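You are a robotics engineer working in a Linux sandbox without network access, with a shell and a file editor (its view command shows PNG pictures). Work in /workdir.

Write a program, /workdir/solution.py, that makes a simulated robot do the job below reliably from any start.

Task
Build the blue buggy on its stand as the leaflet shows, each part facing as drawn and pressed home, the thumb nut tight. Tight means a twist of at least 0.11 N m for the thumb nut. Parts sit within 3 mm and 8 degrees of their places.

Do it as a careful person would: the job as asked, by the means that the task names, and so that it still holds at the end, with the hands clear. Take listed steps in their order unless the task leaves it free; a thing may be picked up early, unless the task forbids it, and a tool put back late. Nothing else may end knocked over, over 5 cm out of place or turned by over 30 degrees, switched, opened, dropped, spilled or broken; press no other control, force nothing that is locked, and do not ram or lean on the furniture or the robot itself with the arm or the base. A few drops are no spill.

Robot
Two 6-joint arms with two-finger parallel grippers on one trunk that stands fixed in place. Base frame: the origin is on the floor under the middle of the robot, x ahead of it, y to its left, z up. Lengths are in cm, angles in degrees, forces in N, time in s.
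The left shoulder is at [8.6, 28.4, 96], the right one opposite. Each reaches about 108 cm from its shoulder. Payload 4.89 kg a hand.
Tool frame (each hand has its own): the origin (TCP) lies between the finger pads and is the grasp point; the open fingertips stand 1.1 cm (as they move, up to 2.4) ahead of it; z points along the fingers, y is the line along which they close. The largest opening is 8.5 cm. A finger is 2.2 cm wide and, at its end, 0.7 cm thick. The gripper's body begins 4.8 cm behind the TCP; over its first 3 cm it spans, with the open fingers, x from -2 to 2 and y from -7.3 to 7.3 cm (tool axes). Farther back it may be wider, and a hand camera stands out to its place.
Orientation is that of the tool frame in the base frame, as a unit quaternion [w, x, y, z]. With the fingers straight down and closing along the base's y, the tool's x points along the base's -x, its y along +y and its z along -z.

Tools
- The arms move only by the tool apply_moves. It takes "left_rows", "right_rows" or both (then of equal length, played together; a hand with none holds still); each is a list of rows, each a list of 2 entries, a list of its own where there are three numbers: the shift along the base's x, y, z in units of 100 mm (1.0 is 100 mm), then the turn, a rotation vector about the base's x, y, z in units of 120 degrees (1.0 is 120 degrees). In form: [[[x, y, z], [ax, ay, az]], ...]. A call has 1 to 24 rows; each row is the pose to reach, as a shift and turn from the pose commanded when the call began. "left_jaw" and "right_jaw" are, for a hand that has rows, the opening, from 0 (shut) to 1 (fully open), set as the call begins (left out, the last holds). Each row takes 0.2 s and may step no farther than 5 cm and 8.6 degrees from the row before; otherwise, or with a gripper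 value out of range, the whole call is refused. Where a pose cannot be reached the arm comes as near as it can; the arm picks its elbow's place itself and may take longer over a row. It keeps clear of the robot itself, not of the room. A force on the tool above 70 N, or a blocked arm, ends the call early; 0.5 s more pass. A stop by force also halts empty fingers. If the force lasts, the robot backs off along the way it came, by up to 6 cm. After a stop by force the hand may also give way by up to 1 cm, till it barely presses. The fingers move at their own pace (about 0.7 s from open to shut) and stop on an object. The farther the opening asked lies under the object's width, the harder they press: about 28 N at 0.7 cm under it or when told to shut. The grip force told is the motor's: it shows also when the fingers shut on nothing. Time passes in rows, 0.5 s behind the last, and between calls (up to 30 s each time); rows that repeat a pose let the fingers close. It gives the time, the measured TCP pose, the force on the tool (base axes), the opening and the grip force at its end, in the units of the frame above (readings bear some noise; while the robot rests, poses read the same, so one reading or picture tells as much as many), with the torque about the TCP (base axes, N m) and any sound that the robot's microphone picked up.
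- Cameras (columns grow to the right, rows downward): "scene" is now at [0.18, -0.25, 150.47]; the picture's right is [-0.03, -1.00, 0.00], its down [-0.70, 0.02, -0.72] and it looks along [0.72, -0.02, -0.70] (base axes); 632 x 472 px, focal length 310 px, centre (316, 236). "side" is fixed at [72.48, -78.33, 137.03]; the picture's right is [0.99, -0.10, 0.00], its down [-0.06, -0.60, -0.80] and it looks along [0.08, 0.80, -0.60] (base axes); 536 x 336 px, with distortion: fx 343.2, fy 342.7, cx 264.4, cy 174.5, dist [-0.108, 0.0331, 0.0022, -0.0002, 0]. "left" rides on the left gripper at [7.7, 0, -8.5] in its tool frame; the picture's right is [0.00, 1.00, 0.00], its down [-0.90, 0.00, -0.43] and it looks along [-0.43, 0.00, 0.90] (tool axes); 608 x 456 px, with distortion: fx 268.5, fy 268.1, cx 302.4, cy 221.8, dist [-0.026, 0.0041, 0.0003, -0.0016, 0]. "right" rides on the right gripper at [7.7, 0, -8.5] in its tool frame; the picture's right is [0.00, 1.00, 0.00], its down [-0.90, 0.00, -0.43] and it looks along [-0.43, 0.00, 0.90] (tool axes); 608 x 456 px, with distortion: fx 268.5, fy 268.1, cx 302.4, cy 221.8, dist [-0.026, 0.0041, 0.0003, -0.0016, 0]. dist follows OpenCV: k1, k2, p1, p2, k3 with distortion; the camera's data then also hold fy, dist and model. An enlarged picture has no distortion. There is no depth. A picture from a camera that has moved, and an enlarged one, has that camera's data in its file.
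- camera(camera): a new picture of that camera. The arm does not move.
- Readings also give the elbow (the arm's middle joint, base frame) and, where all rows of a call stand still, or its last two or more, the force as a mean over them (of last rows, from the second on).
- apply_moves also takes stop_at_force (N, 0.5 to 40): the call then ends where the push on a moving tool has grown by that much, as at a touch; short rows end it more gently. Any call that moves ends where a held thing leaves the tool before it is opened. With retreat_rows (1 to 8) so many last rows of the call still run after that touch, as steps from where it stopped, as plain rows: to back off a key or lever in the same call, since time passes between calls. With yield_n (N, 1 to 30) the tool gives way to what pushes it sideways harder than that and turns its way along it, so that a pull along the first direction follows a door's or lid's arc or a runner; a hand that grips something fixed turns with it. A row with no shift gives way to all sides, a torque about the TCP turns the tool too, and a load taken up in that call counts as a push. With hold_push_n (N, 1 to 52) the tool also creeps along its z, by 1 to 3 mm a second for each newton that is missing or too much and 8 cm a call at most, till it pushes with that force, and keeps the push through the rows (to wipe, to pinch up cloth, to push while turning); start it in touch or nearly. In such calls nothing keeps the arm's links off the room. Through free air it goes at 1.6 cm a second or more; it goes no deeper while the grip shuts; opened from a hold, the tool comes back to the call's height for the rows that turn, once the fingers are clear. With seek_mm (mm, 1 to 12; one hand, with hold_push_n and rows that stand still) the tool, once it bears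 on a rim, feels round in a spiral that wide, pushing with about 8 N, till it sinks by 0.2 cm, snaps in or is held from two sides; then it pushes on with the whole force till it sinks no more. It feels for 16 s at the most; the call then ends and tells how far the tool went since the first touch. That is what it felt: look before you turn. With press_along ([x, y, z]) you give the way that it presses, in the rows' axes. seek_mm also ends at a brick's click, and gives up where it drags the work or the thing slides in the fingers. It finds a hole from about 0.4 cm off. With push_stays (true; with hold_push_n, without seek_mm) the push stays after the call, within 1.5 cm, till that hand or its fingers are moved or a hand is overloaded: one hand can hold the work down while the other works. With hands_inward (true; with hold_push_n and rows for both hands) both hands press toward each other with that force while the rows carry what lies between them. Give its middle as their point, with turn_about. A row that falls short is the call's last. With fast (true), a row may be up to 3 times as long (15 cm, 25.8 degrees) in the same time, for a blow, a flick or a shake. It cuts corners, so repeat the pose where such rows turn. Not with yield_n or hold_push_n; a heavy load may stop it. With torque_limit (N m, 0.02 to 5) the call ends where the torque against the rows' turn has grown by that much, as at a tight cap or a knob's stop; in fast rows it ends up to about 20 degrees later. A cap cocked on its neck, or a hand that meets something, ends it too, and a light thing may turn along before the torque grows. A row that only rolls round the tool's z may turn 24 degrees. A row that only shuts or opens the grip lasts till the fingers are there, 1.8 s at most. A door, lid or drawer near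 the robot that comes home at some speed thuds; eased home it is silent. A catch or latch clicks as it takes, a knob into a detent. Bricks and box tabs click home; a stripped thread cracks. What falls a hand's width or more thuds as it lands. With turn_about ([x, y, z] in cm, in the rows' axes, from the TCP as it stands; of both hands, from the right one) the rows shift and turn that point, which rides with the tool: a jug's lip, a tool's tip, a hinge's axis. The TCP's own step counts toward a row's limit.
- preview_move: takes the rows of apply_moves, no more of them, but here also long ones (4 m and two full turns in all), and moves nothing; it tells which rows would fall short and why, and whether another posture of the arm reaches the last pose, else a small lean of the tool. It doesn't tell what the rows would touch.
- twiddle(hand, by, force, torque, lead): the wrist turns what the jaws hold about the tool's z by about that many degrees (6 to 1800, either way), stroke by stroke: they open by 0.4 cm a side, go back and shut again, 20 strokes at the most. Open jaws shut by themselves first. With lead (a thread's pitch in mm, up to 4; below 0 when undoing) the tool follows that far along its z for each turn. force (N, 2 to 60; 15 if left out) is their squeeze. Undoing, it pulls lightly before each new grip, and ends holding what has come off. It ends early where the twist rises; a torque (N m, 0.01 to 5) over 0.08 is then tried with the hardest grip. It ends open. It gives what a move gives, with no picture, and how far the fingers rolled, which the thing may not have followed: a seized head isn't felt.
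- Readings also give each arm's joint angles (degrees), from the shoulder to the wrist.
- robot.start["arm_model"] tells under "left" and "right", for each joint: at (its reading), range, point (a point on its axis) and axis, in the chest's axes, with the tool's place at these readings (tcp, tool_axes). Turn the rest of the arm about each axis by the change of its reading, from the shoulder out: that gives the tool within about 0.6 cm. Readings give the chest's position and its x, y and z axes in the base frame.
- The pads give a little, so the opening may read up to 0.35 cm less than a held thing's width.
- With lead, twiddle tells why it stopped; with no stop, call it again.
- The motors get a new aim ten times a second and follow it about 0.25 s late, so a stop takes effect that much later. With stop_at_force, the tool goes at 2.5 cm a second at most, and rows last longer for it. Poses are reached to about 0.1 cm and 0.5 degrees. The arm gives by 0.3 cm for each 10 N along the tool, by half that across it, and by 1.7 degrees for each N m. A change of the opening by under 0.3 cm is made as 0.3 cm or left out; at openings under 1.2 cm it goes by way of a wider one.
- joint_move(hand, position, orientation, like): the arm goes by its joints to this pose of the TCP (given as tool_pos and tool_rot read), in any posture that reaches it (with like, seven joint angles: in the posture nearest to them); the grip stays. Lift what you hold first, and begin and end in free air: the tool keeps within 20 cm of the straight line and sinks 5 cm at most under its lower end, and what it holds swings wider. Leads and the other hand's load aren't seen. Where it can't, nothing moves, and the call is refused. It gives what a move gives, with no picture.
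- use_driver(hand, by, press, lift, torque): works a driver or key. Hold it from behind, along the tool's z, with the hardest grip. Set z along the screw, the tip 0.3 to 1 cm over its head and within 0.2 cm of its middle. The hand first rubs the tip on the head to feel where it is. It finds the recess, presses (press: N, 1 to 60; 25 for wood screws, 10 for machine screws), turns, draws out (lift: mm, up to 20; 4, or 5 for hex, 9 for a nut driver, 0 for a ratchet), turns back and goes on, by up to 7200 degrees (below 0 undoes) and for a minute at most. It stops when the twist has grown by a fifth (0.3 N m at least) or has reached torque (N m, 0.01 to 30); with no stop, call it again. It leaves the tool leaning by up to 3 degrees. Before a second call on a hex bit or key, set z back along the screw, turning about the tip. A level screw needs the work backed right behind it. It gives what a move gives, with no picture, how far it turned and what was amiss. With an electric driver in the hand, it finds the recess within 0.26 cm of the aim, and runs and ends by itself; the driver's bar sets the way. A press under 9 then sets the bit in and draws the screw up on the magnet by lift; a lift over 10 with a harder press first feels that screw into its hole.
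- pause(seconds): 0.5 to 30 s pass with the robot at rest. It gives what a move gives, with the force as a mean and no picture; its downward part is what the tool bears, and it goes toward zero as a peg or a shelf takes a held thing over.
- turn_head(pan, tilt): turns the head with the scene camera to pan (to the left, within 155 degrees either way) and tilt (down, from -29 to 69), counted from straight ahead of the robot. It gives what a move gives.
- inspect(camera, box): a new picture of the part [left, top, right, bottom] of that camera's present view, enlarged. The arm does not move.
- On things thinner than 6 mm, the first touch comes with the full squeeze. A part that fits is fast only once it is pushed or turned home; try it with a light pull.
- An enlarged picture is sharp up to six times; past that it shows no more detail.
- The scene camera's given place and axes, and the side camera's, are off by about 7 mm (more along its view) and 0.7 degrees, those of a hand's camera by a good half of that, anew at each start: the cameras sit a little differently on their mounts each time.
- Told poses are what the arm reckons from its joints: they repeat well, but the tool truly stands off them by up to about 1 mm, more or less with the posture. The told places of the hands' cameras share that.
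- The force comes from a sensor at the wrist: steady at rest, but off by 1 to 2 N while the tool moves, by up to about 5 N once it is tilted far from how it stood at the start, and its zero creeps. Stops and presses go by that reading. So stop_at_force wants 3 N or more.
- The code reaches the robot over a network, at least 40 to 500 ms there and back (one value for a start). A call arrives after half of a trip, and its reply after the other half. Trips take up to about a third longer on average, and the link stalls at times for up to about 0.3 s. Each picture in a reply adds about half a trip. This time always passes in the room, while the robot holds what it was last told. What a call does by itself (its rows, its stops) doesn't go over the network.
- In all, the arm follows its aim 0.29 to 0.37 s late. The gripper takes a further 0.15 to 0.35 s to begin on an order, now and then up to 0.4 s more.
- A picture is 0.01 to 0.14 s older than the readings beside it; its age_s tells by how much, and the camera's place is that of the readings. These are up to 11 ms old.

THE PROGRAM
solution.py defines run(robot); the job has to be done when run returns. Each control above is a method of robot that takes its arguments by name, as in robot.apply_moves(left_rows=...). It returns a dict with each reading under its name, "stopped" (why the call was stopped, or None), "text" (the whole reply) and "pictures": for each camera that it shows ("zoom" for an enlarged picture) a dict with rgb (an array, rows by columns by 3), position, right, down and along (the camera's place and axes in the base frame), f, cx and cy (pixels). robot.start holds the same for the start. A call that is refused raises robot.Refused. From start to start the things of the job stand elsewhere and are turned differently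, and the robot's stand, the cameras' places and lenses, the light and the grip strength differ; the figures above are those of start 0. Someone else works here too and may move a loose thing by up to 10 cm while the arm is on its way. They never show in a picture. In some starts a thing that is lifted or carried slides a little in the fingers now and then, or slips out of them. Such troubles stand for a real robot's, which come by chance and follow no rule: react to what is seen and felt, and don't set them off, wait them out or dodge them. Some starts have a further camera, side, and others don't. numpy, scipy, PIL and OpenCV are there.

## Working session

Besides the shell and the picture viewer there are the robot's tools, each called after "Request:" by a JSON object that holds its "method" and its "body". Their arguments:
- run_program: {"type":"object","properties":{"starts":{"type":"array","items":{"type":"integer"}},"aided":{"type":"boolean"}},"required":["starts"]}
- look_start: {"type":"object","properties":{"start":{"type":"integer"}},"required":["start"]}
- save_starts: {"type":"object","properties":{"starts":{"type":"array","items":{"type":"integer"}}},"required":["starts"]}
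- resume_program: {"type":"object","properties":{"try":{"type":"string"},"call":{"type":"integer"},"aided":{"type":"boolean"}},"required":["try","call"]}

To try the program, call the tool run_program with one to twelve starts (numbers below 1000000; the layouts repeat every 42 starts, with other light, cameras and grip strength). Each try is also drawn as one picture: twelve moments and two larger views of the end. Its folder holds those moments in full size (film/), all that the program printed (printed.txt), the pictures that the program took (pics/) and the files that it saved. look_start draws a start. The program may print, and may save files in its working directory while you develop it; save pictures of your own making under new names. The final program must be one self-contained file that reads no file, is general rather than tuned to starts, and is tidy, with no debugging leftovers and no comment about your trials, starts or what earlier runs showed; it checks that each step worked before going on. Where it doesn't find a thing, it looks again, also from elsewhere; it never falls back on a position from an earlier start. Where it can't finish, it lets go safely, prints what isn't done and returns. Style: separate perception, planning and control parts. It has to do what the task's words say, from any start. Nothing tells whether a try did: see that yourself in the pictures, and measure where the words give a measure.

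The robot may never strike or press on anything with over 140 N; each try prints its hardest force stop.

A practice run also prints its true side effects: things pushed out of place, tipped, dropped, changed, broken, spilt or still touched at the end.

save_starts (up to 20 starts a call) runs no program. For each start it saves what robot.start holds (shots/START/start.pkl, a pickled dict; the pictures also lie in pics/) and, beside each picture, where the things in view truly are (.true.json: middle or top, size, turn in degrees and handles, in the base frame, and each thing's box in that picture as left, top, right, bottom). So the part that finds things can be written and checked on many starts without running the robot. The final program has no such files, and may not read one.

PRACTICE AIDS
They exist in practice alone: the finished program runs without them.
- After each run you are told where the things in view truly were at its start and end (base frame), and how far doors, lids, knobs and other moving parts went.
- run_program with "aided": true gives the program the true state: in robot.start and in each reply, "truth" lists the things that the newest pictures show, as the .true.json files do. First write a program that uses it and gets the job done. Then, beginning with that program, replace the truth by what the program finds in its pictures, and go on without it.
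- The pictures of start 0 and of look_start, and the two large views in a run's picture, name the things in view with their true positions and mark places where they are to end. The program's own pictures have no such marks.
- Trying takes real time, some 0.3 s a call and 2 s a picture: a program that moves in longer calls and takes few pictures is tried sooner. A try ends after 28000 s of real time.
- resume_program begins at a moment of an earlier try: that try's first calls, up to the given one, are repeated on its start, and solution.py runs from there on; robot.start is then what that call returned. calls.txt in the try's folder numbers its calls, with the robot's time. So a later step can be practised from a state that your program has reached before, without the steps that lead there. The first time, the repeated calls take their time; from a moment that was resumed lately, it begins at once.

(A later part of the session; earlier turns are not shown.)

```bash
cd /workdir; cat src/00_head.py src/05_geometry.py src/10_kit.py
```

```text
"""Builds the blue buggy on its stand.

The file has six parts: geometry, the kit, perception, planning, control and the job.
Lengths are in cm, angles in degrees, forces in N. A pose is a 4 x 4 matrix.
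"""
import itertools
from dataclasses import dataclass, field
from functools import lru_cache, partial

import cv2
import numpy as np
from numpy.lib.stride_tricks import sliding_window_view
from scipy import ndimage
from scipy.optimize import least_squares
from scipy.spatial import ConvexHull
from scipy.spatial.transform import Rotation


# ======================================================================================
# Geometry
# ======================================================================================

X, Y, Z = np.eye(3)


def norm(v):
    return np.linalg.norm(v, axis=-1)


def dot(a, b):
    return (a * b).sum(-1)


def unit(v):
    v = np.asarray(v, float)
    return v / np.maximum(norm(v), 1e-12)[..., None]


def turn(axis, degrees):
    """The matrix that turns about a unit axis; a stack of them for an array of angles."""
    x, y, z = axis
    cross = np.array([[0, -z, y], [z, 0, -x], [-y, x, 0]])
    radians = np.radians(degrees)[..., None, None]
    return np.eye(3) + np.sin(radians) * cross + (1 - np.cos(radians)) * (cross @ cross)


def rotvec(rot):
    return Rotation.from_matrix(rot).as_rotvec(degrees=True)


def from_rotvec(vector):
    return turn(unit(vector), norm(vector))


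def angle(a, b):
    return np.degrees(np.arccos(np.clip(dot(unit(a), unit(b)), -1, 1)))


def shortest_turn(a, b):
    """The least rotation that takes direction a to direction b."""
    axis = np.cross(a, b)
    if norm(axis) < 1e-9:
        axis = np.cross(a, X if abs(unit(a)[0]) < 0.9 else Y)
    return turn(unit(axis), angle(a, b))


def swing(axis, a, b):
    """The angle about the axis from a to b."""
    return np.degrees(np.arctan2(np.cross(a, b) @ axis, dot(a, b) - (a @ axis) * (b @ axis)))


def rotate(rot, vector):
    return (rot @ np.asarray(vector)[..., None])[..., 0]


def pose(position=(0, 0, 0), rot=np.eye(3)):
    out = np.zeros(np.broadcast_shapes(np.shape(position)[:-1], np.shape(rot)[:-2]) + (4, 4))
    out[..., :3, :3], out[..., :3, 3], out[..., 3, 3] = rot, position, 1
    return out


def inverse(p):
    back = np.swapaxes(p[..., :3, :3], -1, -2)
    return pose(-rotate(back, p[..., :3, 3]), back)


def apply(p, points):
    """The points carried by a pose; for a stack of poses, one set of points for each."""
    origin = p[:3, 3] if p.ndim == 2 else p[:, None, :3, 3]
    return np.asarray(points) @ np.swapaxes(p[..., :3, :3], -1, -2) + origin


def shifted(p, shift):
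    return pose(p[..., :3, 3] + shift, p[..., :3, :3])


def squared(axes):
    """The rotation nearest to three roughly square axes."""
    u, _, v = np.linalg.svd(np.transpose(axes))
    return u @ v


def grid(*ticks):
    return np.stack(np.meshgrid(*ticks, indexing='ij'), -1).reshape(-1, len(ticks))


def twisted(p, twist):
    """The pose moved by a shift and turned about its own origin (radians, outer axes)."""
    return pose(p[:3, 3] + twist[:3], from_rotvec(np.degrees(twist[3:])) @ p[:3, :3])


def twist_between(a, b):
    return np.r_[b[:3, 3] - a[:3, 3], np.radians(rotvec(b[:3, :3] @ a[:3, :3].T))]


def apart(a, b):
    """Distance and angle between two poses."""
    twist = twist_between(a, b)
    return norm(twist[:3]), np.degrees(norm(twist[3:]))


def sphere_points(count):
    k = np.arange(count) + 0.5
    z, around = 1 - 2 * k / count, k * np.pi * (3 - 5 ** 0.5)
    return np.c_[np.sqrt(1 - z * z) * np.cos(around), np.sqrt(1 - z * z) * np.sin(around), z]


@dataclass
class Solid:
    """A convex piece: the hull of its corners, grown by the radius of its rounded edges."""
    corners: np.ndarray
    paint: str
    rounding: float = 0.0


def box(xs, ys, zs, paint, rounding=0.0):
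    spans = [(min(s) + rounding, max(s) - rounding) for s in (xs, ys, zs)]
    return Solid(grid(*spans).astype(float), paint, rounding)


def about(middle, half):
    return middle - half, middle + half


def disc(axis, centre, radius, span, paint, sides=20):
    return lathe(axis, centre, [(radius, place) for place in span], paint, sides)


def lathe(axis, centre, profile, paint, sides=20):
    """A solid of revolution about axis 0, 1 or 2; the profile lists (radius, place)."""
    around = np.arange(sides) * 2 * np.pi / sides
    ring = np.c_[np.cos(around), np.sin(around)] * (1 + 3.3 / sides ** 2)
    rings = [np.insert(centre + radius * ring, axis, place, axis=1) for radius, place in profile]
    return Solid(np.concatenate(rings), paint)


def walls(xs, ys, zs, thickness, paint):
    """Four walls whose outside spans xs and ys."""
    (x0, x1), (y0, y1) = sorted(xs), sorted(ys)
    return [box((x0, x1), (y0, y0 + thickness), zs, paint),
            box((x0, x1), (y1 - thickness, y1), zs, paint),
            box((x0, x0 + thickness), (y0 + thickness, y1 - thickness), zs, paint),
            box((x1 - thickness, x1), (y0 + thickness, y1 - thickness), zs, paint)]


def decal(face, outward=1):
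    """The span of a printed mark through the face that it lies on."""
    return face - 0.06 * outward, face + 0.004 * outward


class Shape:
    """A union of solids, sampled along its edges and over its skin."""

    CREASE = np.cos(np.radians(24))

    def __init__(self, solids, spacing=0.1):
        self.solids, self.spacing = solids, spacing
        self.paints = np.array([PAINTS.index(s.paint) for s in solids])
        self.roundings = np.array([s.rounding for s in solids])
        self.corners = np.concatenate([s.corners for s in solids])
        self.hulls = [ConvexHull(s.corners) for s in solids]
        planes = [h.equations[np.unique(h.equations.round(5), axis=0, return_index=True)[1]]
                  - [0, 0, 0, s.rounding] for h, s in zip(self.hulls, solids)]
        self.solid_planes, self.planes = planes, np.concatenate(planes)
        self.first_plane = np.cumsum([0] + [len(p) for p in planes[:-1]])
        self._sample_edges()
        self._sample_skin()
        grow = np.repeat(self.roundings, [len(s.corners) for s in solids])[:, None]
        outer = np.concatenate([self.corners + grow * d for d in (X, Y, Z, -X, -Y, -Z)])
        self.outline = outer[ConvexHull(outer).vertices]
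        self.middle = (self.outline.min(0) + self.outline.max(0)) / 2
        self.radius = norm(self.outline - self.middle).max()

    def depths(self, points):
        """How far each point lies inside each solid."""
        heights = points @ self.planes[:, :3].T + self.planes[:, 3]
        return -np.maximum.reduceat(heights, self.first_plane, axis=1)

    def _paint_at(self, points, own):
        """The paint of another solid that holds each point, or -1."""
        inside = self.depths(points) > 0
        inside[np.arange(len(points)), own] = False
        return np.where(inside.any(1), self.paints[inside.argmax(1)], -1)

    def _sample_edges(self):
        rows, first = [], 0
        for own, hull in enumerate(self.hulls):
            for face, side in itertools.product(range(len(hull.simplices)), range(3)):
                other = hull.neighbors[face, side]
                a, b = hull.equations[face, :3], hull.equations[other, :3]
                if other < face or a @ b > 0.99999:
                    continue
                ends = np.delete(hull.simplices[face], side)
                length = norm(hull.points[ends[1]] - hull.points[ends[0]])
                count = int(length / self.spacing + (0.5 if length < 0.08 else 1))
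                rows += [(*(ends + first), (k + 0.5) / count, own, *a, *b) for k in range(count)]
            first += len(hull.points)
        rows = np.array(rows)
        ends, along, own = rows[:, :2].astype(int), rows[:, 2:3], rows[:, 3].astype(int)
        a, b = rows[:, 4:7], rows[:, 7:]
        points = self.corners[ends[:, 0]] * (1 - along) + self.corners[ends[:, 1]] * along
        grow = self.roundings[own][:, None]
        beyond = self._paint_at(points + unit(a + b) * (grow + 0.028), own)
        beside = [self._paint_at(points + p * grow + 0.028 * unit(p - q), own)
                  for p, q in ((a, b), (b, a))]
        buried = (beyond >= 0) & (beside[0] >= 0) & (beside[1] >= 0)
        seam = (beyond < 0) & ((beside[0] == self.paints[own]) | (beside[1] == self.paints[own]))
        keep = np.random.default_rng(0).permutation(np.flatnonzero(~buried & ~seam))
        self.edge_ends, self.edge_along = ends[keep], along[keep]
        self.edge_points, self.edge_solid = points[keep], own[keep]
        self.edge_faces = a[keep], b[keep]
        self.edge_ways = unit(np.cross(a, b))[keep]
        self.edge_border = (np.maximum(*beside) >= 0)[keep]
        self.edge_sharp = (dot(a, b) < self.CREASE)[keep] & (grow[keep, 0] < 0.09)

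    def _sample_skin(self):
        chance, rows = np.random.default_rng(1), []
        for own, hull in enumerate(self.hulls):
            triangles = hull.points[hull.simplices]
            areas = norm(np.cross(triangles[:, 1] - triangles[:, 0],
                                  triangles[:, 2] - triangles[:, 0])) / 2
            count = int(areas.sum() / (2 * self.spacing) ** 2) + 1
            picks = chance.choice(len(areas), count, p=areas / areas.sum())
            points = np.einsum('nk,nkd->nd', chance.dirichlet((1, 1, 1), count), triangles[picks])
            normals = hull.equations[picks, :3]
            rows.append(np.c_[points + normals * self.roundings[own], normals, [own] * count])
        rows = chance.permutation(np.concatenate(rows))
        rows = rows[self._paint_at(rows[:, :3] + 0.002 * rows[:, 3:6], rows[:, 6].astype(int)) < 0]
        self.skin_points, self.skin_normals = rows[:, :3], rows[:, 3:6]
        self.skin_solid = rows[:, 6].astype(int)

    def hides(self, points, eye, own=None):
        """Which points the shape hides from the eye; a point's own solid doesn't count."""
        normals = self.planes[:, :3].astype(np.float32)
        heights = points.astype(np.float32) @ normals.T + (self.planes[:, 3] + 0.012).astype('f')
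        slopes = (eye - points).astype(np.float32) @ normals.T + np.float32(1e-9)
        crossing = -heights / slopes
        enter = np.maximum.reduceat(np.where(slopes < 0, crossing, 0), self.first_plane, axis=1)
        leave = np.minimum.reduceat(np.where(slopes > 0, crossing, 1), self.first_plane, axis=1)
        hit = np.maximum(enter, 0) < leave
        if own is not None:
            hit[np.arange(len(points)), own] = False
        return hit.any(1)

    def contour(self, eye, most=500):
        """The edge samples seen from the eye: indices, places, sideways normals, weights."""
        a, b = self.edge_faces
        rays = unit(eye - self.edge_points)
        facing_a, facing_b = dot(rays, a) > 0, dot(rays, b) > 0
        rim = facing_a != facing_b
        across = np.cross(rays, self.edge_ways)
        drawn = (rim | (facing_a & self.edge_sharp)) & (norm(across) > 0.3)
        seen = np.flatnonzero(drawn)[:2 * most]
        outward, across = unit(a + b)[seen], unit(across[seen])
        across *= np.where(dot(across, outward) < 0, -1, 1)[:, None]
        points = self.edge_points[seen] + self.roundings[self.edge_solid[seen]][:, None] * \
            np.where(rim[seen, None], across, outward)
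        free = np.flatnonzero(~self.hides(points, eye, self.edge_solid[seen]))[:most]
        seen = seen[free]
        weights = np.where(rim[seen] | self.edge_border[seen], 1.0, 0.5)
        return seen, points[free], across[free], weights

    def skin(self, eye, most=300):
        """The skin samples seen from the eye, and their paints."""
        facing = dot(unit(eye - self.skin_points), self.skin_normals)
        seen = np.flatnonzero(facing > 0.25)[:2 * most]
        seen = seen[~self.hides(self.skin_points[seen], eye, self.skin_solid[seen])][:most]
        return self.skin_points[seen], self.paints[self.skin_solid[seen]]


# ======================================================================================
# The kit: what its parts look like, how they can be held, and where they belong
# ======================================================================================
# Each part is drawn as it sits on the buggy: x to the rear, y to the robot's left, z up.

# Hue, chroma and log brightness against the bare table, and the spread of each.
PAINT_COLOURS = {
    'table': (0, 0.0, -0.08, 0.012, 0.012, 0.2),
    'card': (53, 0.153, -0.32, 0.017, 0.011, 0.3),
    'pink': (20, 0.135, -0.3, 0.025, 0.018, 0.45),
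    'black': (0, 0.0, -1.2, 0.04, 0.03, 0.35),
    'white': (48, 0.02, 0.36, 0.02, 0.013, 0.18),
    'silver': (60, 0.03, -0.3, 0.3, 0.3, 3.0),
    'red': (30, 0.47, -0.6, 0.11, 0.025, 0.38),
    'orange': (49, 0.35, -0.45, 0.045, 0.018, 0.45),
    'yellow': (70, 0.34, -0.35, 0.05, 0.025, 0.45),
    'gold': (62, 0.27, -0.6, 0.09, 0.03, 0.4),
    'green': (166, 0.19, -0.65, 0.08, 0.028, 0.3),
    'teal': (-149, 0.2, -0.45, 0.06, 0.018, 0.33),
    'blue': (-114, 0.25, -0.4, 0.06, 0.025, 0.3),
}
PAINTS = list(PAINT_COLOURS)
SIDES = {'right': -1, 'left': 1}
BOTH = (-1, 1)
STAND_HEIGHT = 4.7
CARD_THICKNESS = 0.6


def pin_row(x, count, zs):
    return [box(about(x, 0.032), about(0.254 * (k - (count - 1) / 2), 0.032), zs, 'gold')
            for k in range(count)]


def pole_marks(x, y, arm, stroke, face):
    """A minus at y and a plus opposite it."""
    return [solid for s in BOTH for solid in (
        box(about(x, stroke), about(s * y, arm), decal(face), 'white'),
        box((x + s * stroke, x + s * arm), about(-y, stroke), decal(face), 'white'))]


def chassis_solids():
    plate = [(x, s * y, z) for x, y in ((-10, 3.8), (-9.3, 5), (10, 5)) for s in BOTH
             for z in (0, -0.3)]
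    solids = [Solid(np.array(plate, float), 'blue')]
    for s in BOTH:
        solids += walls((-0.585, 6.385), (s * 2.525, s * 4.978), (0, 0.68), 0.23, 'black')
        solids += walls(about(-8.5, 0.565), about(s * 3.8, 0.565), (0, 1), 0.24, 'black')
        for centre in ((-4.6, s * 2.45), (-2.8, s * 2.45)):
            solids += [disc(2, centre, 0.3, (0, 0.8), 'white', 16),
                       lathe(2, centre, [(0.145, 0.8), (0.145, 1.13), (0.07, 1.3)], 'white', 16)]
    return solids + walls(about(8.3, 1.223), about(0, 3.078), (0, 1.18), 0.23, 'black') + [
        box(about(8.3, 1.11), (-3.1, -2.88), (0, 1.21), 'red'),
        box(about(-8.5, 0.155), about(0, 0.54), (0, 0.85), 'black'),
        box(about(0.5, 0.155), about(0, 0.795), (0.3, 1.14), 'black'),
        box(about(0.5, 0.45), about(0, 0.99), (0, 0.3), 'black'),
        box(about(3.9, 0.49), about(0, 0.49), (0, 2.88), 'black'),
        lathe(2, (3.9, 0), [(0.25, 2.88), (0.25, 3.84), (0.15, 4)], 'silver', 16),
        box((-4.19, -3.21), (3.17, 4.64), decal(0), 'white'),
        *[box(about(8.3, 0.35), about(y, 0.2), decal(0), 'gold') for y in (-0.8, 0, 0.8)],
        *pole_marks(8.3, 3.8, 0.37, 0.1, 0)]


def stand_solids():
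    solids = [box((-9.5, 10.9), about(0, 6.2), (-STAND_HEIGHT, -4), 'black'),
              box((-9.2, -7.4), about(0, 1.5), (-4, -0.3), 'card'),
              box((10.06, 10.7), about(0, 3), (-4, 0.3), 'card')]
    for x, s in itertools.product((-4.3, 9.1), BOTH):
        solids += [box(about(x, 0.8), (s * 3, s * 5.8), (-4, -0.3), 'card'),
                   box(about(x, 0.8), (s * 5.07, s * 5.8), (-0.3, 0.3), 'card')]
    return solids


def card_solids(side):
    def block(x, y, half_x, half_y, top):
        return box(about(x, half_x), about(y, half_y), (CARD_THICKNESS, top), 'pink')

    solids = [box((-11.5, 11.5), (-10, 10), (0, CARD_THICKNESS), 'card'),
              block(-8.2, -side * 6.8, 0.69, 0.69, 1.7),
              *walls((3.35, 10.45), (side * 3.98, side * 6.52), (CARD_THICKNESS, 1.05), 0.25, 'pink'),
              *walls((4.6, 9.4), (-side * 2.98, -side * 6.02), (CARD_THICKNESS, 1.15), 0.35, 'pink')]
    if side < 0:
        return solids + [block(-0.8, -5.2, 2.15, 2.28, 1.7), block(-8.2, -6.4, 0.5, 1.1, 1.7)]
    return solids + [block(-0.8, 5, 1.6, 2.27, 1.7), block(-1.3, -4.5, 0.4, 1.9, 2.2),
                     block(-0.6, -4.5, 0.3, 0.88, 1.7), block(-8.2, 0.5, 1.48, 0.48, 1.38),
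                     block(-8.2, 6.5, 1.48, 0.48, 1.38)]


def motor_solids():
    """The right motor, about its shaft; turned over, it is the left one."""
    return [box((-2.61, 1.09), about(0, 0.95), about(0, 1.1), 'yellow', 0.14),
            box((-4.81, -2.61), about(0, 0.745), about(0, 1.015), 'silver', 0.5),
            box((-5.03, -2.61), about(0, 0.82), about(0, 0.29), 'white', 0.05),
            box((-5.31, -4.82), about(0, 0.753), about(0, 1.005), 'black', 0.2),
            lathe(1, (0, 0), [(0.268, -0.95), (0.268, -2.12), (0.158, -2.257)], 'white', 16)]


def clamp_solids():
    return [solid for s in BOTH for solid in (
        box(about(0, 1), (s * 0.545, s * 4.7), about(0, 0.395), 'white'),
        box((s * 0.545, s), about(0, 0.545), about(0, 0.395), 'white'))]


def nut_solids():
    return [disc(2, (0, 0), 1.18, (-0.5, 0.5), 'red', 24), disc(2, (0, 0), 0.69, (-1, -0.5), 'red'),
            disc(2, (0, 0), 0.27, decal(0.5), 'black', 16),
            disc(2, (0, 0), 0.27, decal(-1, -1), 'black', 16)]


def wheel_solids():
    """The right wheel, with its spokes toward -y."""
    lip = [(2.08, 0.66), (2.793, 0.66), (2.793, 0.78), (2.58, 1.08), (2.08, 1.08)]
    lip = lathe(1, (0, 0), lip, 'black', 32).corners.reshape(5, 32, 3)
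    return [lathe(1, (0, 0), [(2.58, -1.08), (2.795, -0.78), (2.795, 0.68)], 'black', 32),
            disc(1, (0, 0), 2.125, decal(-1.08, -1), 'yellow', 32),
            disc(1, (0, 0), 1.85, decal(-1.085, -1), 'gold', 32),
            disc(1, (0, 0), 2.13, (0.58, 0.945), 'yellow', 32),
            disc(1, (0, 0), 0.595, (0.945, 1.095), 'yellow', 16),
            disc(1, (0, 0), 0.27, decal(1.095), 'gold', 12),
            *[Solid(lip[:, [k - 1, k]].reshape(-1, 3), 'black') for k in range(32)]]


def controller_solids():
    return [box(about(0, 2.105), about(0, 2.805), (-0.16, 0), 'green'),
            box(about(-1.905, 0.14), about(0, 1.58), (0, 0.9), 'black'),
            box(about(1.905, 0.14), about(0, 2.08), (0, 0.9), 'black'),
            box(about(0, 0.485), (1.63, 3), (0, 0.67), 'silver'),
            box(about(0, 0.31), (-1.68, 0.875), (0, 0.58), 'black'),
            disc(2, (1.06, 1), 0.22, (0, 0.54), 'black', 12),
            *[disc(2, centre, 0.16, decal(0), 'black', 12)
              for centre in grid((-0.9, 0.9), (-2.45, 2.45))]]


def shield_solids():
    solids = [box(about(0, 2.1), about(0, 2.6), (-0.16, 0), 'red'),
              box(about(0, 1.095), (-0.42, 1.62), (0, 1.085), 'black'),
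              box(about(0, 1.25), (-2.37, -1.73), (0, 0.69), 'blue'),
              box(about(0, 1.25), (-2.37, -1.84), (0.69, 0.98), 'blue'),
              *[disc(2, (x, -1.07), 0.22, (0, 0.705), 'black', 12) for x in BOTH]]
    for x, pins in ((-1.905, 12), (1.905, 16)):
        solids += [box(about(x, 0.125), about(0, 0.127 * pins), (-0.41, -0.16), 'black'),
                   box(about(x, 0.032), about(0, 0.127 * pins - 0.095), (-1.01, -0.41), 'gold')]
    return solids


def battery_solids():
    return [box(about(0, 0.952), about(0, 2.785), about(0, 1.39), 'orange', 0.2),
            box(about(0, 0.96), (-2.81, -2.5), (0.13, 1.41), 'red', 0.12),
            *[box(decal(s * 0.952, s), about(0, 2.205), about(0, 0.805), 'white') for s in BOTH],
            *[box(about(0, 0.35), about(y, 0.2), decal(-1.39, -1), 'gold') for y in (-0.8, 0, 0.8)],
            *pole_marks(0, 2, 0.29, 0.085, 1.39)]


def receiver_solids():
    return [box(about(0, 0.69), about(0, 1.29), about(0, 0.745), 'black', 0.08),
            box(about(0, 0.12), about(0, 0.765), (-1, -0.745), 'black'),
            box(about(0, 0.555), (-1.1, 0.665), decal(0.745), 'white'),
            box(about(0, 0.555), (0.665, 1.1), decal(0.745), 'orange'),
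            *pin_row(0, 6, (-1.6, -1))]


def sensor_solids():
    solids = [box(about(0, 0.08), about(0, 2.25), about(0, 1.045), 'teal'),
              box((0.08, 0.275), about(0, 1.7), about(0, 0.695), 'black'),
              box(about(0, 0.125), about(0, 0.505), (-1.3, -1.045), 'black'),
              *pin_row(0, 4, (-1.9, -1.3))]
    for centre in ((-1.3, 0), (1.3, 0)):
        solids += [disc(0, centre, 0.795, (-1.19, -0.08), 'silver'),
                   disc(0, centre, 0.645, decal(-1.19, -1), 'black')]
    return solids


def lamp_solids():
    return [lathe(0, (0, 0), [(0.795, -0.7), (0.8, 0.3), (0.6, 0.9)], 'white'),
            lathe(0, (0, 0), [(0.67, -0.7), (0.5, -0.83)], 'yellow'),
            box(about(0.095, 0.545), about(0, 0.54), (-1.25, -0.76), 'white', 0.03),
            box(about(0.095, 0.293), about(0, 0.293), (-2.05, -1.25), 'white')]


@dataclass
class Pinch:
    """Two faces for the pads: those of a block that lie across one of its axes."""
    axis: int
    spans: tuple
    cost: float = 0.0


@dataclass(eq=False)
class Kind:
    """A sort of part.

    It is told from afar by its key paint. It lies still with one of its rests turned upward.
    It may turn about its axle, or by one of its turns, and look and fit the same.
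    Turned by one of its lookalikes, it differs only in the print on its top.
    A finger presses it home at its press points.
    """
    shape: Shape
    key_paint: str
    pinches: list
    rests: list
    press_points: list
    axle: np.ndarray = None
    turns: tuple = (np.eye(3),)
    lookalikes: tuple = ()

    def twins(self, where, step=20):
        """The poses that are as good as this one; about an axle, the first has its x level."""
        if self.axle is None:
            return where @ pose(rot=np.array(self.turns))
        level = np.cross(self.axle, where[2, :3])
        first = swing(self.axle, X, level if norm(level) > 0.1 else where[1, :3])
        return where @ pose(rot=turn(self.axle, first + np.arange(0, 360, step)))

    def nearest_twin(self, where, goal):
        """The twin of a pose that is least turned from the goal."""
        return max(self.twins(where, 1), key=lambda twin: np.sum(twin[:3, :3] * goal[:3, :3]))


MOTOR = Kind(
    Shape(motor_solids()), 'yellow',
    [Pinch(1, ((-2.5, -0.6), about(0, 0.95), about(0, 0.95))),
     Pinch(2, ((-2.5, -0.3), about(0, 0.8), about(0, 1.1)), 1),
     Pinch(0, ((-5.31, 1.09), about(0, 0.55), about(0, 0.8)), 3)],
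    [Z, -Z, -Y], [(-1.7, 0, 0)])
CLAMP = Kind(
    Shape(clamp_solids()), 'white',
    [Pinch(0, (about(0, 1), about(0, 1.1), about(0, 0.35))),
     Pinch(2, (about(0, 0.95), (1, 3.2), about(0, 0.395)), 3)],
    [Z], [(0, -2.6, 0), (0, 2.6, 0)], turns=(np.eye(3), turn(X, 180), turn(Y, 180), turn(Z, 180)))
NUT = Kind(
    Shape(nut_solids()), 'red',
    [Pinch(0, (about(0, 1.19), (0, 0), about(0, 0.45)))],
    [Z, -Z, Y, unit((0, 1, 1))], [], axle=Z)
WHEEL = Kind(
    Shape(wheel_solids(), 0.13), 'yellow',
    [Pinch(0, (about(0, 2.8), about(0, 0.75), (0, 0))),
     Pinch(1, (about(0, 1), about(0, 1.08), (1.2, 2.4)), 4)],
    [-Y, Y], [(0, 0, 0)], axle=Y)
CONTROLLER = Kind(
    Shape(controller_solids()), 'green',
    [Pinch(0, (about(0, 2.105), about(0, 1.1), (-0.16, 0))),
     Pinch(1, (about(0, 0.48), (-2.805, 3), (-0.16, 0.1)), 3)],
    [Z], [(0, -0.9, 0), (0, 2.2, 0)])
SHIELD = Kind(
    Shape(shield_solids()), 'red',
    [Pinch(0, (about(0, 2.1), about(0, 1.1), (-0.16, 0)), 1),
     Pinch(1, (about(0, 1.1), about(0, 2.6), (-0.16, 0)), 1),
     Pinch(0, (about(0, 1.095), (-0.4, 1.6), (0.15, 1.05)), 1),
     Pinch(1, (about(0, 1), (-2.37, 1.62), (0.15, 0.95)))],
    [Z], [(0, 0.3, 0)])
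BATTERY = Kind(
    Shape(battery_solids()), 'orange',
    [Pinch(0, (about(0, 0.952), about(0, 1.1), about(0, 1.2))),
     Pinch(1, (about(0, 0.75), about(0, 2.8), about(0, 1.2)), 0.5),
     Pinch(2, (about(0, 0.75), about(0, 1.1), about(0, 1.39)))],
    [Z, X, -X, -Z], [(0, 0, 0)])
RECEIVER = Kind(
    Shape(receiver_solids(), 0.08), 'black',
    [Pinch(0, (about(0, 0.69), about(0, 1.2), about(0, 0.67))),
     Pinch(1, (about(0, 0.6), about(0, 1.29), about(0, 0.67))),
     Pinch(2, ((0, 0), about(0, 0.63), (-1.6, 0.745)), 4)],
    [X, -X, Y, -Y, -Z], [(0, 0, 0)], lookalikes=(turn(Z, 180),))
SENSOR = Kind(
    Shape(sensor_solids(), 0.08), 'teal',
    [Pinch(1, (about(0, 0.08), about(0, 2.25), about(0, 1))),
     Pinch(0, ((-1.19, 0.275), about(0, 1), about(0, 0.6)), 0.5),
     Pinch(2, ((0, 0), about(0, 0.38), (-1.9, 1.045)), 6)],
    [X, -X], [(0, 0, 0)])
LAMP = Kind(
    Shape(lamp_solids(), 0.08), 'white',
    [Pinch(0, ((-0.83, 0.9), about(0, 0.4), about(0, 0.4))),
     Pinch(1, ((-0.65, 0.3), about(0, 0.8), (0, 0)), 1),
     Pinch(2, ((-0.2, 0.3), (0, 0), (-2.05, 0.8)), 3)],
    [Y, -Y, -X, X], [(0.1, 0, 0)])

CHASSIS = Shape(chassis_solids(), 0.12)
STAND = Shape(stand_solids(), 0.4)
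CARDS = {side: Shape(card_solids(sign), 0.3) for side, sign in SIDES.items()}


@dataclass(eq=False)
class Slot:
    """A place on the chassis, and the part for it.

    The part goes in along the way, for the depth; over the last of that, the bite, it has to be
    pressed till it snaps, or screwed on with a lead (mm).
    It comes with the card on one side, in a holder at a known pose on it, or loose.
    """
    name: str
    kind: Kind
    place: np.ndarray
    depth: float
    bite: float
    side: str
    holder: np.ndarray = None
    way: np.ndarray = field(default_factory=lambda: -Z)
    lead: float = 0.0

    @property
    def sideways(self):
        return self.way[2] == 0

    @property
    def snaps(self):
        return self.bite > 0 and not self.lead

    @property
    def hover(self):
        """How far from home the part is held to be lined up."""
        return self.depth + 1.1


OVER = turn(X, 180)
SLOTS = [
    Slot('right motor', MOTOR, pose((5.01, -3.75, 1.1)), 0.68, 0, 'right', pose((9, -5.25, 1.7))),
    Slot('left motor', MOTOR, pose((5.01, 3.75, 1.1), OVER), 0.68, 0, 'left',
         pose((9, 5.25, 1.7), OVER)),
    Slot('motor clamp', CLAMP, pose((3.9, 0, 2.6)), 1.8, 0, 'left', pose((-8.2, 3.5, 1.8))),
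    Slot('thumb nut', NUT, pose((3.9, 0, 4)), 1.0, 0.38, 'right', lead=0.8),
    Slot('right wheel', WHEEL, pose((5.01, -6.24, 1.1)), 0.95, 0.25, 'right',
         pose((7, 4.5, 3.4)), Y),
    Slot('left wheel', WHEEL, pose((5.01, 6.24, 1.1), OVER), 0.95, 0.25, 'left',
         pose((7, -4.5, 3.4), OVER), -Y),
    Slot('controller', CONTROLLER, pose((-3.7, 0, 0.96)), 0.5, 0.15, 'left', pose((-0.8, 5, 1.86))),
    Slot('driver shield', SHIELD, pose((-3.7, 0, 2.25)), 0.6, 0.42, 'right'),
    Slot('battery pack', BATTERY, pose((8.3, 0, 1.4)), 1.2, 0.22, 'right'),
    Slot('receiver', RECEIVER, pose((0.5, 0, 2.14)), 0.6, 0.3, 'right'),
    Slot('distance sensor', SENSOR, pose((-8.5, 0, 2.15)), 0.6, 0.22, 'left'),
    Slot('right lamp', LAMP, pose((-8.595, -3.8, 2.25)), 0.8, 0.35, 'right'),
    Slot('left lamp', LAMP, pose((-8.595, 3.8, 2.25)), 0.8, 0.35, 'left'),
]


# The gripper, in the tool frame.
FULL_OPENING = 8.5
PAD_HALF_WIDTH, PAD_LENGTH = 1.1, 3.75
WRIST_RADIUS = 6.0
DOWN = np.diag([-1.0, 1.0, -1.0])


def fingertip(gap):
    """How far the fingertips stand ahead of the tool's centre at this opening."""
    return np.sqrt(5.75 ** 2 - (gap / 2 - 0.55) ** 2) - 3.3


def finger_solids(gap, sweep=0.0):
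    """The pads and their backings, with the room that they sweep in opening a little."""
    tip, inner, outer = fingertip(gap), gap / 2, gap / 2 + sweep
    outline = [(0.8, tip), (1.02, tip - 0.08), (1.1, tip - 0.3), (1.1, tip - PAD_LENGTH)]
    return [solid for s in BOTH for solid in (
        Solid(np.array([(t * x, s * y, z) for x, z in outline for t in BOTH
                        for y in (inner, outer + 0.75)]), 'black'),
        box(about(0, 0.8), (s * (inner + 0.7), s * (outer + 1.35)), (tip - PAD_LENGTH, tip - 0.5),
            'black'))]


def hand_solids(gap):
    """The linkage, the body with its fittings, and the camera."""
    tip, half = fingertip(gap), gap / 2
    linkage = [(1.35, half + 0.05, tip - 3.75), (1.35, half + 1.4, tip - 3.5),
               (1.2, half + 3.1, tip - 4.3), (1.2, 6.3 + 0.25 * half, -7.2 - 0.5 * half),
               (1.95, half * 0.7 + 1.6, tip - 6), (1.95, 4, -10), (1.95, 0.6, -7)]
    return [Solid(np.array([(t * x, s * y, z) for x, y, z in linkage for t in BOTH]), 'black')
            for s in BOTH] + [
        box(about(0, 1.95), about(0, 4.2), (-10.5, -4.8), 'black'),
        disc(2, (0, 0), 4, (-21, -10.2), 'black', 12),
        box((-5.4, -3), about(0, 1.6), (-12.3, -8.8), 'black'),
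        box((-4.7, -3), about(0, 0.7), (-18.5, -17.1), 'black'),
        box((3.5, 9.7), about(0, 1.55), (-12.4, -8.7), 'black')]


@lru_cache(64)
def gripper_shape(gap):
    """What a hand's own camera sees of it."""
    return Shape(finger_solids(gap) + hand_solids(gap)[:3], 1.0)
```

```bash
cd /workdir; cat src/20_views.py src/24_world.py
```

```text
# ======================================================================================
# Perception
# ======================================================================================

def told_pose(picture):
    return pose(picture['position'], squared([picture[k] for k in ('right', 'down', 'along')]))


def in_sight(points, eye, things):
    """Which points none of the things hides from the eye."""
    seen = np.ones(len(points), bool)
    rays = unit(points - eye)
    for shape, where in things:
        near = norm(np.cross(rays, apply(where, shape.middle) - eye)) < shape.radius
        near = np.flatnonzero(near & seen)
        if len(near):
            back = inverse(where)
            seen[near] = ~shape.hides(apply(back, points[near]), apply(back, eye))
    return seen


class Camera:
    """A camera's lens, and what is learnt about it: its error on its mount, its colour cast."""

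    def __init__(self, picture):
        self.focal, self.centre = picture['f'], np.array([picture['cx'], picture['cy']])
        self.size = np.array(picture['rgb'].shape[1::-1])
        self.error = np.eye(4)
        self.white = None

    def box_around(self, told, point, half):
        """The part of the picture that reaches half a width to either side of a point."""
        local = apply(inverse(told @ self.error), point)
        depth = max(local[2], 1)
        reach = np.minimum(half * self.focal / depth * np.array([1, 0.75]), self.size / 2 - 1)
        middle = np.clip(local[:2] / depth * self.focal + self.centre, reach, self.size - reach)
        return [int(edge) for edge in (*(middle - reach), *(middle + reach))]


class View:
    """An enlarged picture, with the things that may stand between it and what it shows."""

    def __init__(self, picture, camera, blockers=()):
        self.camera, self.blockers = camera, list(blockers)
        self.rgb = np.asarray(picture['rgb'], np.float32)
        self.focal, self.centre = picture['f'], np.array([picture['cx'], picture['cy']]) - 0.5
        self.told = told_pose(picture)
        self.size = np.array(self.rgb.shape[1::-1])

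    @property
    def pose(self):
        return self.told @ self.camera.error

    @property
    def eye(self):
        return self.pose[:3, 3]

    def project(self, points):
        local = apply(inverse(self.pose), points)
        return local[..., :2] / np.maximum(local[..., 2:], 0.1) * self.focal + self.centre

    def on_level(self, pixels, height):
        """Where the rays through some pixels meet a level plane."""
        flat = (np.asarray(pixels, float) - self.centre) / self.focal
        rays = np.concatenate([flat, np.ones_like(flat[..., :1])], -1) @ self.pose[:3, :3].T
        return self.eye + rays * (height - self.eye[2]) / np.minimum(rays[..., 2:], -1e-3)

    def scale(self, point):
        """Pixels to the cm at a point."""
        return self.focal / max((point - self.eye) @ self.pose[:3, 2], 0.1)

    def shows(self, points, others=()):
        """Which points lie in the picture with no blocker or other thing before them."""
        pixels = self.project(points)
        seen = np.all((pixels > 3) & (pixels < self.size - 4), axis=1)
        seen[seen] = in_sight(points[seen], self.eye, [*self.blockers, *others])
        return seen

    def sample(self, pixels, image=None):
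        pixels = pixels.astype(np.float32)
        return cv2.remap(self.rgb if image is None else image, pixels[..., 0], pixels[..., 1],
                         cv2.INTER_LINEAR, borderMode=cv2.BORDER_REPLICATE)


@dataclass
class EdgeHits:
    """Model edges in one view, and the steps in colour found on either side of them."""
    index: np.ndarray
    normals: np.ndarray
    levers: np.ndarray
    weights: np.ndarray
    offsets: np.ndarray
    strengths: np.ndarray
    pixel: float

    def match(self, twist, spread):
        """Each edge's likeliest offset after the twist, and how far to trust it."""
        moved = self.levers @ twist
        spread = max(spread, 0.8 * self.pixel)
        odds = self.strengths * np.exp(-0.5 * ((self.offsets - moved[:, None]) / spread) ** 2)
        best = odds.argmax(1)[:, None]
        odds, offsets = (np.take_along_axis(v, best, 1)[:, 0] for v in (odds, self.offsets))
        return offsets, self.weights * odds


def find_edges(view, shape, where, reach, others=(), most=400):
    """Looks for steps in colour within reach of the shape's edges."""
    index, points, normals, weights = shape.contour(apply(inverse(where), view.eye), most)
    points, normals = apply(where, points), normals @ where[:3, :3].T
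    seen = view.shows(points, others) & view.shows(points + 0.06 * normals, others)
    index, points, normals, weights = index[seen], points[seen], normals[seen], weights[seen]
    levers = np.c_[normals, np.cross(points - where[:3, 3], normals)]
    pixel = 1 / view.scale(apply(where, shape.middle))
    if not len(points):
        return EdgeHits(index, normals, levers, weights, np.zeros((0, 1)), np.zeros((0, 1)), pixel)
    step = max(0.75 * pixel, reach / 22)
    offsets = np.arange(-int(reach / step) - 4, int(reach / step) + 5) * step
    at = view.project(points)
    across = (view.project(points + 0.01 * normals) - at) / 0.01
    along = unit(across) @ [[0, 1], [-1, 0]] * 1.5
    lines = at[:, None] + offsets[None, :, None] * across[:, None]
    colours = sum(view.sample(lines + k * along[:, None]) for k in (-1, 0, 1)) / 3
    fine = ndimage.gaussian_filter1d(colours, 1.1, axis=1, order=1, mode='nearest')
    level = ndimage.gaussian_filter1d(colours.mean(2), 3, axis=1, mode='nearest')
    slope = norm(fine)
    left, middle, right = slope[:, :-2], slope[:, 1:-1], slope[:, 2:]
    peak = (middle > left) & (middle >= right)
    between = 0.5 * (left - right) / np.minimum(left - 2 * middle + right, -1e-6)
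    contrast = np.maximum(middle - 1.2, 0) / (level[:, 1:-1] + 40)
    strengths = np.where(peak, contrast / (contrast + 0.025), 0)
    top = np.argsort(-strengths, axis=1)[:, :6]
    places = np.take_along_axis(offsets[1:-1] + step * np.clip(between, -1, 1), top, 1)
    return EdgeHits(index, normals, levers, weights, places,
                    np.take_along_axis(strengths, top, 1), pixel)


@dataclass
class Fit:
    """A pose found in pictures, how well it fits, and how sharply they fix it."""
    pose: np.ndarray
    edges: float
    information: np.ndarray
    seen: int
    paint: float = 0.0

    @property
    def score(self):
        return self.edges + self.paint

    @property
    def good(self):
        return self.edges > 0.42 and self.paint > 0.3 and self.score > 0.95

    @property
    def confirmed(self):
        """Whether it bears out an expected pose; for that the edges do, where glare spoils colours."""
        return self.good or self.edges > 0.6 and self.seen > 50

    @property
    def evidence(self):
        return self.edges + 0.15 * np.log1p(self.seen)


def belief(where, shift, degrees, axes=np.eye(3)):
    """A prior: the pose, known to about these shifts along and angles about some axes."""
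    spreads = np.r_[shift * np.ones(3), np.radians(degrees) * np.ones(3)]
    frame = np.kron(np.eye(2), axes) / spreads
    return where, frame @ frame.T


def levelled(where):
    return pose(where[:3, 3], shortest_turn(where[:3, 2], Z) @ where[:3, :3])


def refine(views, shape, where, spread=0.2, prior=None, others=(), most=400):
    """Fits the shape's edges to the pictures, starting from a pose about spread off.

    The prior is a pose and the information matrix of a twist away from it.
    """
    loose = np.diag([1.0] * 3 + [shape.radius ** 2] * 3)
    spreads = [s for s in (0.3, 0.18, 0.1) if s <= spread] + [0.055, 0.035]
    for wide in spreads:
        hits = [find_edges(v, shape, where, 2.5 * wide, others, most) for v in views]
        levers = np.concatenate([h.levers for h in hits])
        twist = np.zeros(6)
        for narrow in np.linspace(1, 0.6, 5) * wide:
            offsets, trust = np.concatenate([h.match(twist, narrow) for h in hits], axis=1)
            information = (levers.T * trust) @ levers / 0.15 ** 2
            matrix, vector = information + 4 * loose, levers.T @ (trust * offsets) / 0.15 ** 2
            if prior is not None:
                matrix, vector = matrix + prior[1], vector + prior[1] @ twist_between(where, prior[0])
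            twist = np.linalg.solve(matrix, vector)
        where = twisted(where, twist)
    found = sum(h.match(twist, 0.035)[1].sum() for h in hits)
    return Fit(where, found / max(sum(h.weights.sum() for h in hits), 20), information, len(levers))



@dataclass(eq=False)
class Thing:
    """Something on the table, and its pose if that is known.

    A part is fast once it has snapped in or is tight, and fitted once it has been checked.
    """
    shape: Shape
    pose: np.ndarray = None
    slot: Slot = None
    doubtful: bool = False
    fast: bool = False
    fitted: bool = False

    @property
    def kind(self):
        return self.slot.kind

    @property
    def middle(self):
        return apply(self.pose, self.shape.middle)


class World:
    """What is believed about the table and the things on it."""

    USUAL_TABLE_HEIGHT = 74.0

    def __init__(self):
        self.chassis, self.stand = Thing(CHASSIS), Thing(STAND)
        self.cards = {side: Thing(shape) for side, shape in CARDS.items()}
        self.parts = [Thing(slot.kind.shape, slot=slot) for slot in SLOTS]
        self.level = self.USUAL_TABLE_HEIGHT
        self.edge = None
        self.bare_places = np.zeros((0, 2))

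    def things(self, *but):
        """The shapes and poses of all that has been found."""
        return [(thing.shape, thing.pose)
                for thing in (self.chassis, self.stand, *self.cards.values(), *self.parts)
                if thing.pose is not None and thing not in but]

    def goal(self, part):
        return self.chassis.pose @ part.slot.place

    def way_in(self, part):
        return self.chassis.pose[:3, :3] @ part.slot.way

    def set_up(self, chassis):
        """Takes the chassis, level on its stand, as the measure of the table's height."""
        self.chassis.pose = self.stand.pose = chassis
        self.level = chassis[2, 3] - STAND_HEIGHT

    def move_chassis(self, where):
        """Moves the buggy and its stand over the table."""
        where = levelled(shifted(where, Z * (self.chassis.pose - where)[2, 3]))
        change = where @ inverse(self.chassis.pose)
        for thing in (self.chassis, self.stand, *(part for part in self.parts if part.fitted)):
            thing.pose = change @ thing.pose

    def floor_under(self, point):
        """The height of the table, card or chassis plate at a place."""
        if np.all(abs(apply(inverse(self.chassis.pose), point)[:2]) < (10, 5)):
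            return self.level + STAND_HEIGHT
        on_card = any(np.all(abs(apply(inverse(card.pose), point)[:2]) < (11.5, 10))
                      for card in self.cards.values() if card.pose is not None)
        return self.level + CARD_THICKNESS * on_card

    def floors_near(self, point):
        """The heights at which a thing near a place may rest."""
        highest = max(self.floor_under(point + 2 * shift) for shift in (X, Y, -X, -Y)) - self.level
        return self.level + np.arange(0, min(3.2 * highest + 0.4, STAND_HEIGHT + 4.5), 0.3)

    def within_work_area(self, points):
        across = points[..., :2] - self.chassis.pose[:2, 3]
        return (points[..., 0] > self.edge) & (across[..., 0] < 30) & (abs(across[..., 1]) < 56)


def blobs(strength, width, count):
    """The pixels where a map, blurred to this width, peaks highest."""
    smooth = cv2.GaussianBlur(strength, (0, 0), width)
    peaks = np.argwhere((smooth == ndimage.maximum_filter(smooth, int(3 * width))) & (smooth > 0.04))
    return peaks[np.argsort(-smooth[tuple(peaks.T)])[:count], ::-1]


def unexplained(view, paint, things):
    """The chance of a paint at each pixel, save where known things show that paint."""
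    chance = paint_chances(view, cv2.GaussianBlur(view.rgb, (0, 0), 0.8))[..., PAINTS.index(paint)]
    chance = np.ascontiguousarray(chance)
    for shape, where in [*things, *view.blockers]:
        for solid in shape.solids:
            if paint == solid.paint or paint == 'white' and solid.paint == 'silver':
                corners = apply(where, solid.corners)
                hull = cv2.convexHull(view.project(corners).clip(-4000, 4000).astype(np.int32))
                border = 2 * (solid.rounding + 0.15) * view.scale(corners.mean(0))
                cv2.fillConvexPoly(chance, hull, 0)
                cv2.polylines(chance, [hull], True, 0, int(np.clip(border, 1, 60)))
    return chance


def spot_chassis(view, level):
    """Places in a wide picture where a blue plate may lie."""
    places = grid(np.arange(45, 115, 1.0), np.arange(-60, 60, 1.0), [level + STAND_HEIGHT])
    pixels = view.project(places).reshape(70, 120, 2)
    blue = paint_chances(view, view.sample(pixels))[..., PAINTS.index('blue')]
    plate = cv2.blur(blue, (9, 17)) - cv2.blur(blue, (21, 31))
    return [places[row * 120 + column] for column, row in blobs(plate, 2, 4)]


def find_chassis(view, near, reach):
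    """The best fit of the bare chassis with the top of its plate near a point."""
    return finder(CHASSIS).lying([view], near + Z * CHASSIS.middle[2], reach,
                                 turn(Z, np.arange(-12, 13, 2)), near[2] + np.arange(-1.3, 1), 3)


def track_chassis(views, world, reach):
    """The fit of the chassis, with the parts on it, within reach of where it's believed to be."""
    believed = world.chassis.pose

    def fit(where):
        change = where @ inverse(believed)
        others = [(part.shape, change @ part.pose if part.fitted else part.pose)
                  for part in world.parts if part.pose is not None]
        return judge(views, CHASSIS, where, 0.3, belief(where, 0.5, 1), others, 1200)

    best = fit(believed)
    if best.edges < 0.55:
        rotations = turn(Z, np.arange(-3 * reach, 3 * reach + 1, 2)) @ believed[:3, :3]
        found = finder(CHASSIS).lying(views, world.chassis.middle, reach, rotations,
                                      believed[2, 3] + np.array([-0.3, 0.1]), 4)
        best = max(best, fit(best.pose), fit(found.pose), key=lambda f: f.evidence)
    return best


def calibrate(sightings, chassis):
    """Solves for the cameras' errors and the chassis' pose, from its fits in many views."""
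    cameras = list({view.camera: None for view, _ in sightings})
    floor = np.diag([0.03 ** 2] * 3 + [0.002 ** 2] * 3)
    rows = [(view, inverse(view.pose) @ fit.pose, np.linalg.inv(np.linalg.cholesky(
        np.linalg.inv(fit.information + 1e-3 * np.eye(6)) + floor))) for view, fit in sightings]

    def misfits(twists):
        where, *errors = twists.reshape(-1, 6)
        out = [(errors / np.array([0.5] * 3 + [0.009] * 3)).ravel()]
        for view, local, weight in rows:
            seen = view.told @ twisted(np.eye(4), errors[cameras.index(view.camera)]) @ local
            out.append(weight @ twist_between(twisted(chassis, where), seen))
        return np.concatenate(out)

    solved = least_squares(misfits, np.zeros(6 + 6 * len(cameras)), loss='soft_l1', f_scale=2)
    where, *errors = solved.x.reshape(-1, 6)
    for camera, error in zip(cameras, errors):
        camera.error = twisted(np.eye(4), error)
    return twisted(chassis, where)


def find_table_edge(view, world):
    """The x of the table's front edge: the first line across the picture before the stand."""
    x, y = world.chassis.pose[:2, 3]
    xs, ys = np.arange(x - 13, x - 23, -0.1), np.arange(y - 16, y + 16, 0.5)
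    pixels = view.project(grid(ys, xs, [world.level])[:, [1, 0, 2]])
    colours = np.log(view.sample(pixels.reshape(len(ys), -1, 2)) + 10)
    steps = norm(np.median(ndimage.gaussian_filter1d(colours, 1.5, axis=1, order=1), axis=0))
    return xs[np.argmax(steps > 0.3 * steps.max())]


def find_bare_places(views, world):
    """Places near the front edge around which the pictures show nothing but table."""
    xs, ys = world.edge + np.arange(0.6, 22, 0.25), world.chassis.pose[1, 3] + np.arange(-50, 50, 0.25)
    places, bare = grid(xs, ys, [world.level]), np.zeros((len(xs), len(ys)), bool)
    for view in views:
        colours = view.sample(view.project(places).reshape(*bare.shape, 2))
        features = colour_features(cv2.blur(colours, (3, 3)) / view.camera.white)
        plain = (norm(features[..., :2]) < 0.05) & (features[..., 2] > -0.7)
        bare |= plain & view.shows(places).reshape(bare.shape)
    roomy = ndimage.distance_transform_edt(np.pad(bare, 1))[1:-1, 1:-1] * 0.25 > 3
    return places.reshape(*bare.shape, 3)[::4, ::4, :2][roomy[::4, ::4]]


def find_card(view, side, world):
    """The best fit of the parts card that lies to one side of the chassis."""
    shape, near = CARDS[side], world.chassis.pose[:3, 3] + SIDES[side] * 21 * Y
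    others = world.things(world.cards[side], *world.parts)
    return finder(shape).lying([view], np.r_[near[:2], world.level + shape.middle[2]], 9,
                               turn(Z, np.arange(-24, 25, 2)), [world.level], 3, others)


def fit_card(views, card, world):
    """Refines a card's pose; it lies flat on the table."""
    flat = levelled(shifted(card.pose, Z * (world.level - card.pose[2, 3])))
    return judge(views, card.shape, flat, 0.3, belief(flat, (1, 1, 0.02), (0.05, 0.05, 3)),
                 world.things(card))


def overlaps(shape, where, things):
    """Whether a fair share of the shape would lie inside other things."""
    points = apply(where, 0.8 * shape.skin_points[:80] + 0.2 * shape.middle)
    return any((other.depths(apply(inverse(there), points)).max(1) > 0.05).mean() > 0.15
               for other, there in things
               if norm(apply(there, other.middle) - where[:3, 3]) < other.radius + shape.radius)


def find_loose(views, part, world):
    """Fits of a part at the places where its key paint shows and no known thing explains it."""
    others, shape, fits = world.things(part), part.shape, []
    rotations = np.concatenate([any_rotation()[::2], spins(part.kind.rests, 10)])
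    for view in views:
        scale = view.scale(view.on_level(view.size / 2, world.level))
        chance = unexplained(view, part.kind.key_paint, others)
        places = view.on_level(grid(*map(np.arange, chance.shape))[:, ::-1], world.level + 1)
        chance *= world.within_work_area(places).reshape(chance.shape)
        labels, _ = ndimage.label(chance > 0.5)
        vast = np.bincount(labels.ravel()) > 12 * (shape.radius * scale) ** 2
        chance[ndimage.binary_dilation(vast[labels] & (labels > 0), iterations=4)] = 0
        for pixel in blobs(chance, 0.3 * shape.radius * scale, 3):
            floor = world.floor_under(view.on_level(pixel, world.level + STAND_HEIGHT + 1))
            if floor < world.level + STAND_HEIGHT:
                floor = world.floor_under(view.on_level(pixel, world.level + 1))
            fits.append(finder(shape).lying([view], view.on_level(pixel, floor + 1),
                                            0.6 + 0.4 * shape.radius, rotations, [floor], 6, others))
    distinct = []
    for fit in sorted(fits, key=lambda fit: -fit.score):
        if fit.score > 0.6 and not overlaps(shape, fit.pose, others) and \
                all(apart(fit.pose, other.pose)[0] > 2.5 for other in distinct):
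            distinct.append(fit)
    return distinct


def find_near(views, part, world):
    """The best fit of a part, in any posture, near where it's believed to be."""
    others, middle = world.things(part), part.middle
    believed = judge(views, part.shape, part.pose, 0.3, None, others)
    searched = finder(part.shape).lying(views, middle, 1.8, any_rotation(),
                                        world.floors_near(middle), 14, others)
    best = searched if searched.score > believed.score + 0.03 else believed
    for flip in part.kind.lookalikes:
        rival = judge(views, part.shape, best.pose @ pose(rot=flip), 0.1, None, others)
        best = rival if rival.score > best.score + 0.02 else best
    return best


def find_in_hand(view, part, tool, grip, others):
    """The fit of a held part, which the pads keep square to them but may let sink and turn."""
    def fit(where):
        prior = belief(where, (0.15, 0.1, 0.15), (2, 6, 2), tool[:3, :3])
        return judge([view], part.shape, where, 0.2, prior, others)

    pads = tool @ pose(1.5 * Z)
    guesses = [shifted(tool @ grip, -sunk * way_out(tool)) for sunk in np.arange(0.2, 1.5, 0.2)]
    guesses += [pads @ pose(rot=turn(Y, degrees)) @ inverse(pads) @ tool @ grip
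                for degrees in (-40, -25, -12, 12, 25, 40)]
    kept, slid = fit(tool @ grip), max(map(fit, guesses), key=lambda f: f.evidence)
    return slid if slid.evidence > kept.evidence + 0.05 else kept


def misfit(part, chassis, where):
    """How far a part stands short of its place, how far aside, and by what angle it's turned."""
    place = part.slot.place
    local = part.kind.nearest_twin(inverse(chassis) @ where, place)
    offset = apply(place, part.shape.middle) - apply(local, part.shape.middle)
    return offset @ part.slot.way, norm(np.cross(offset, part.slot.way)), apart(local, place)[1]
```

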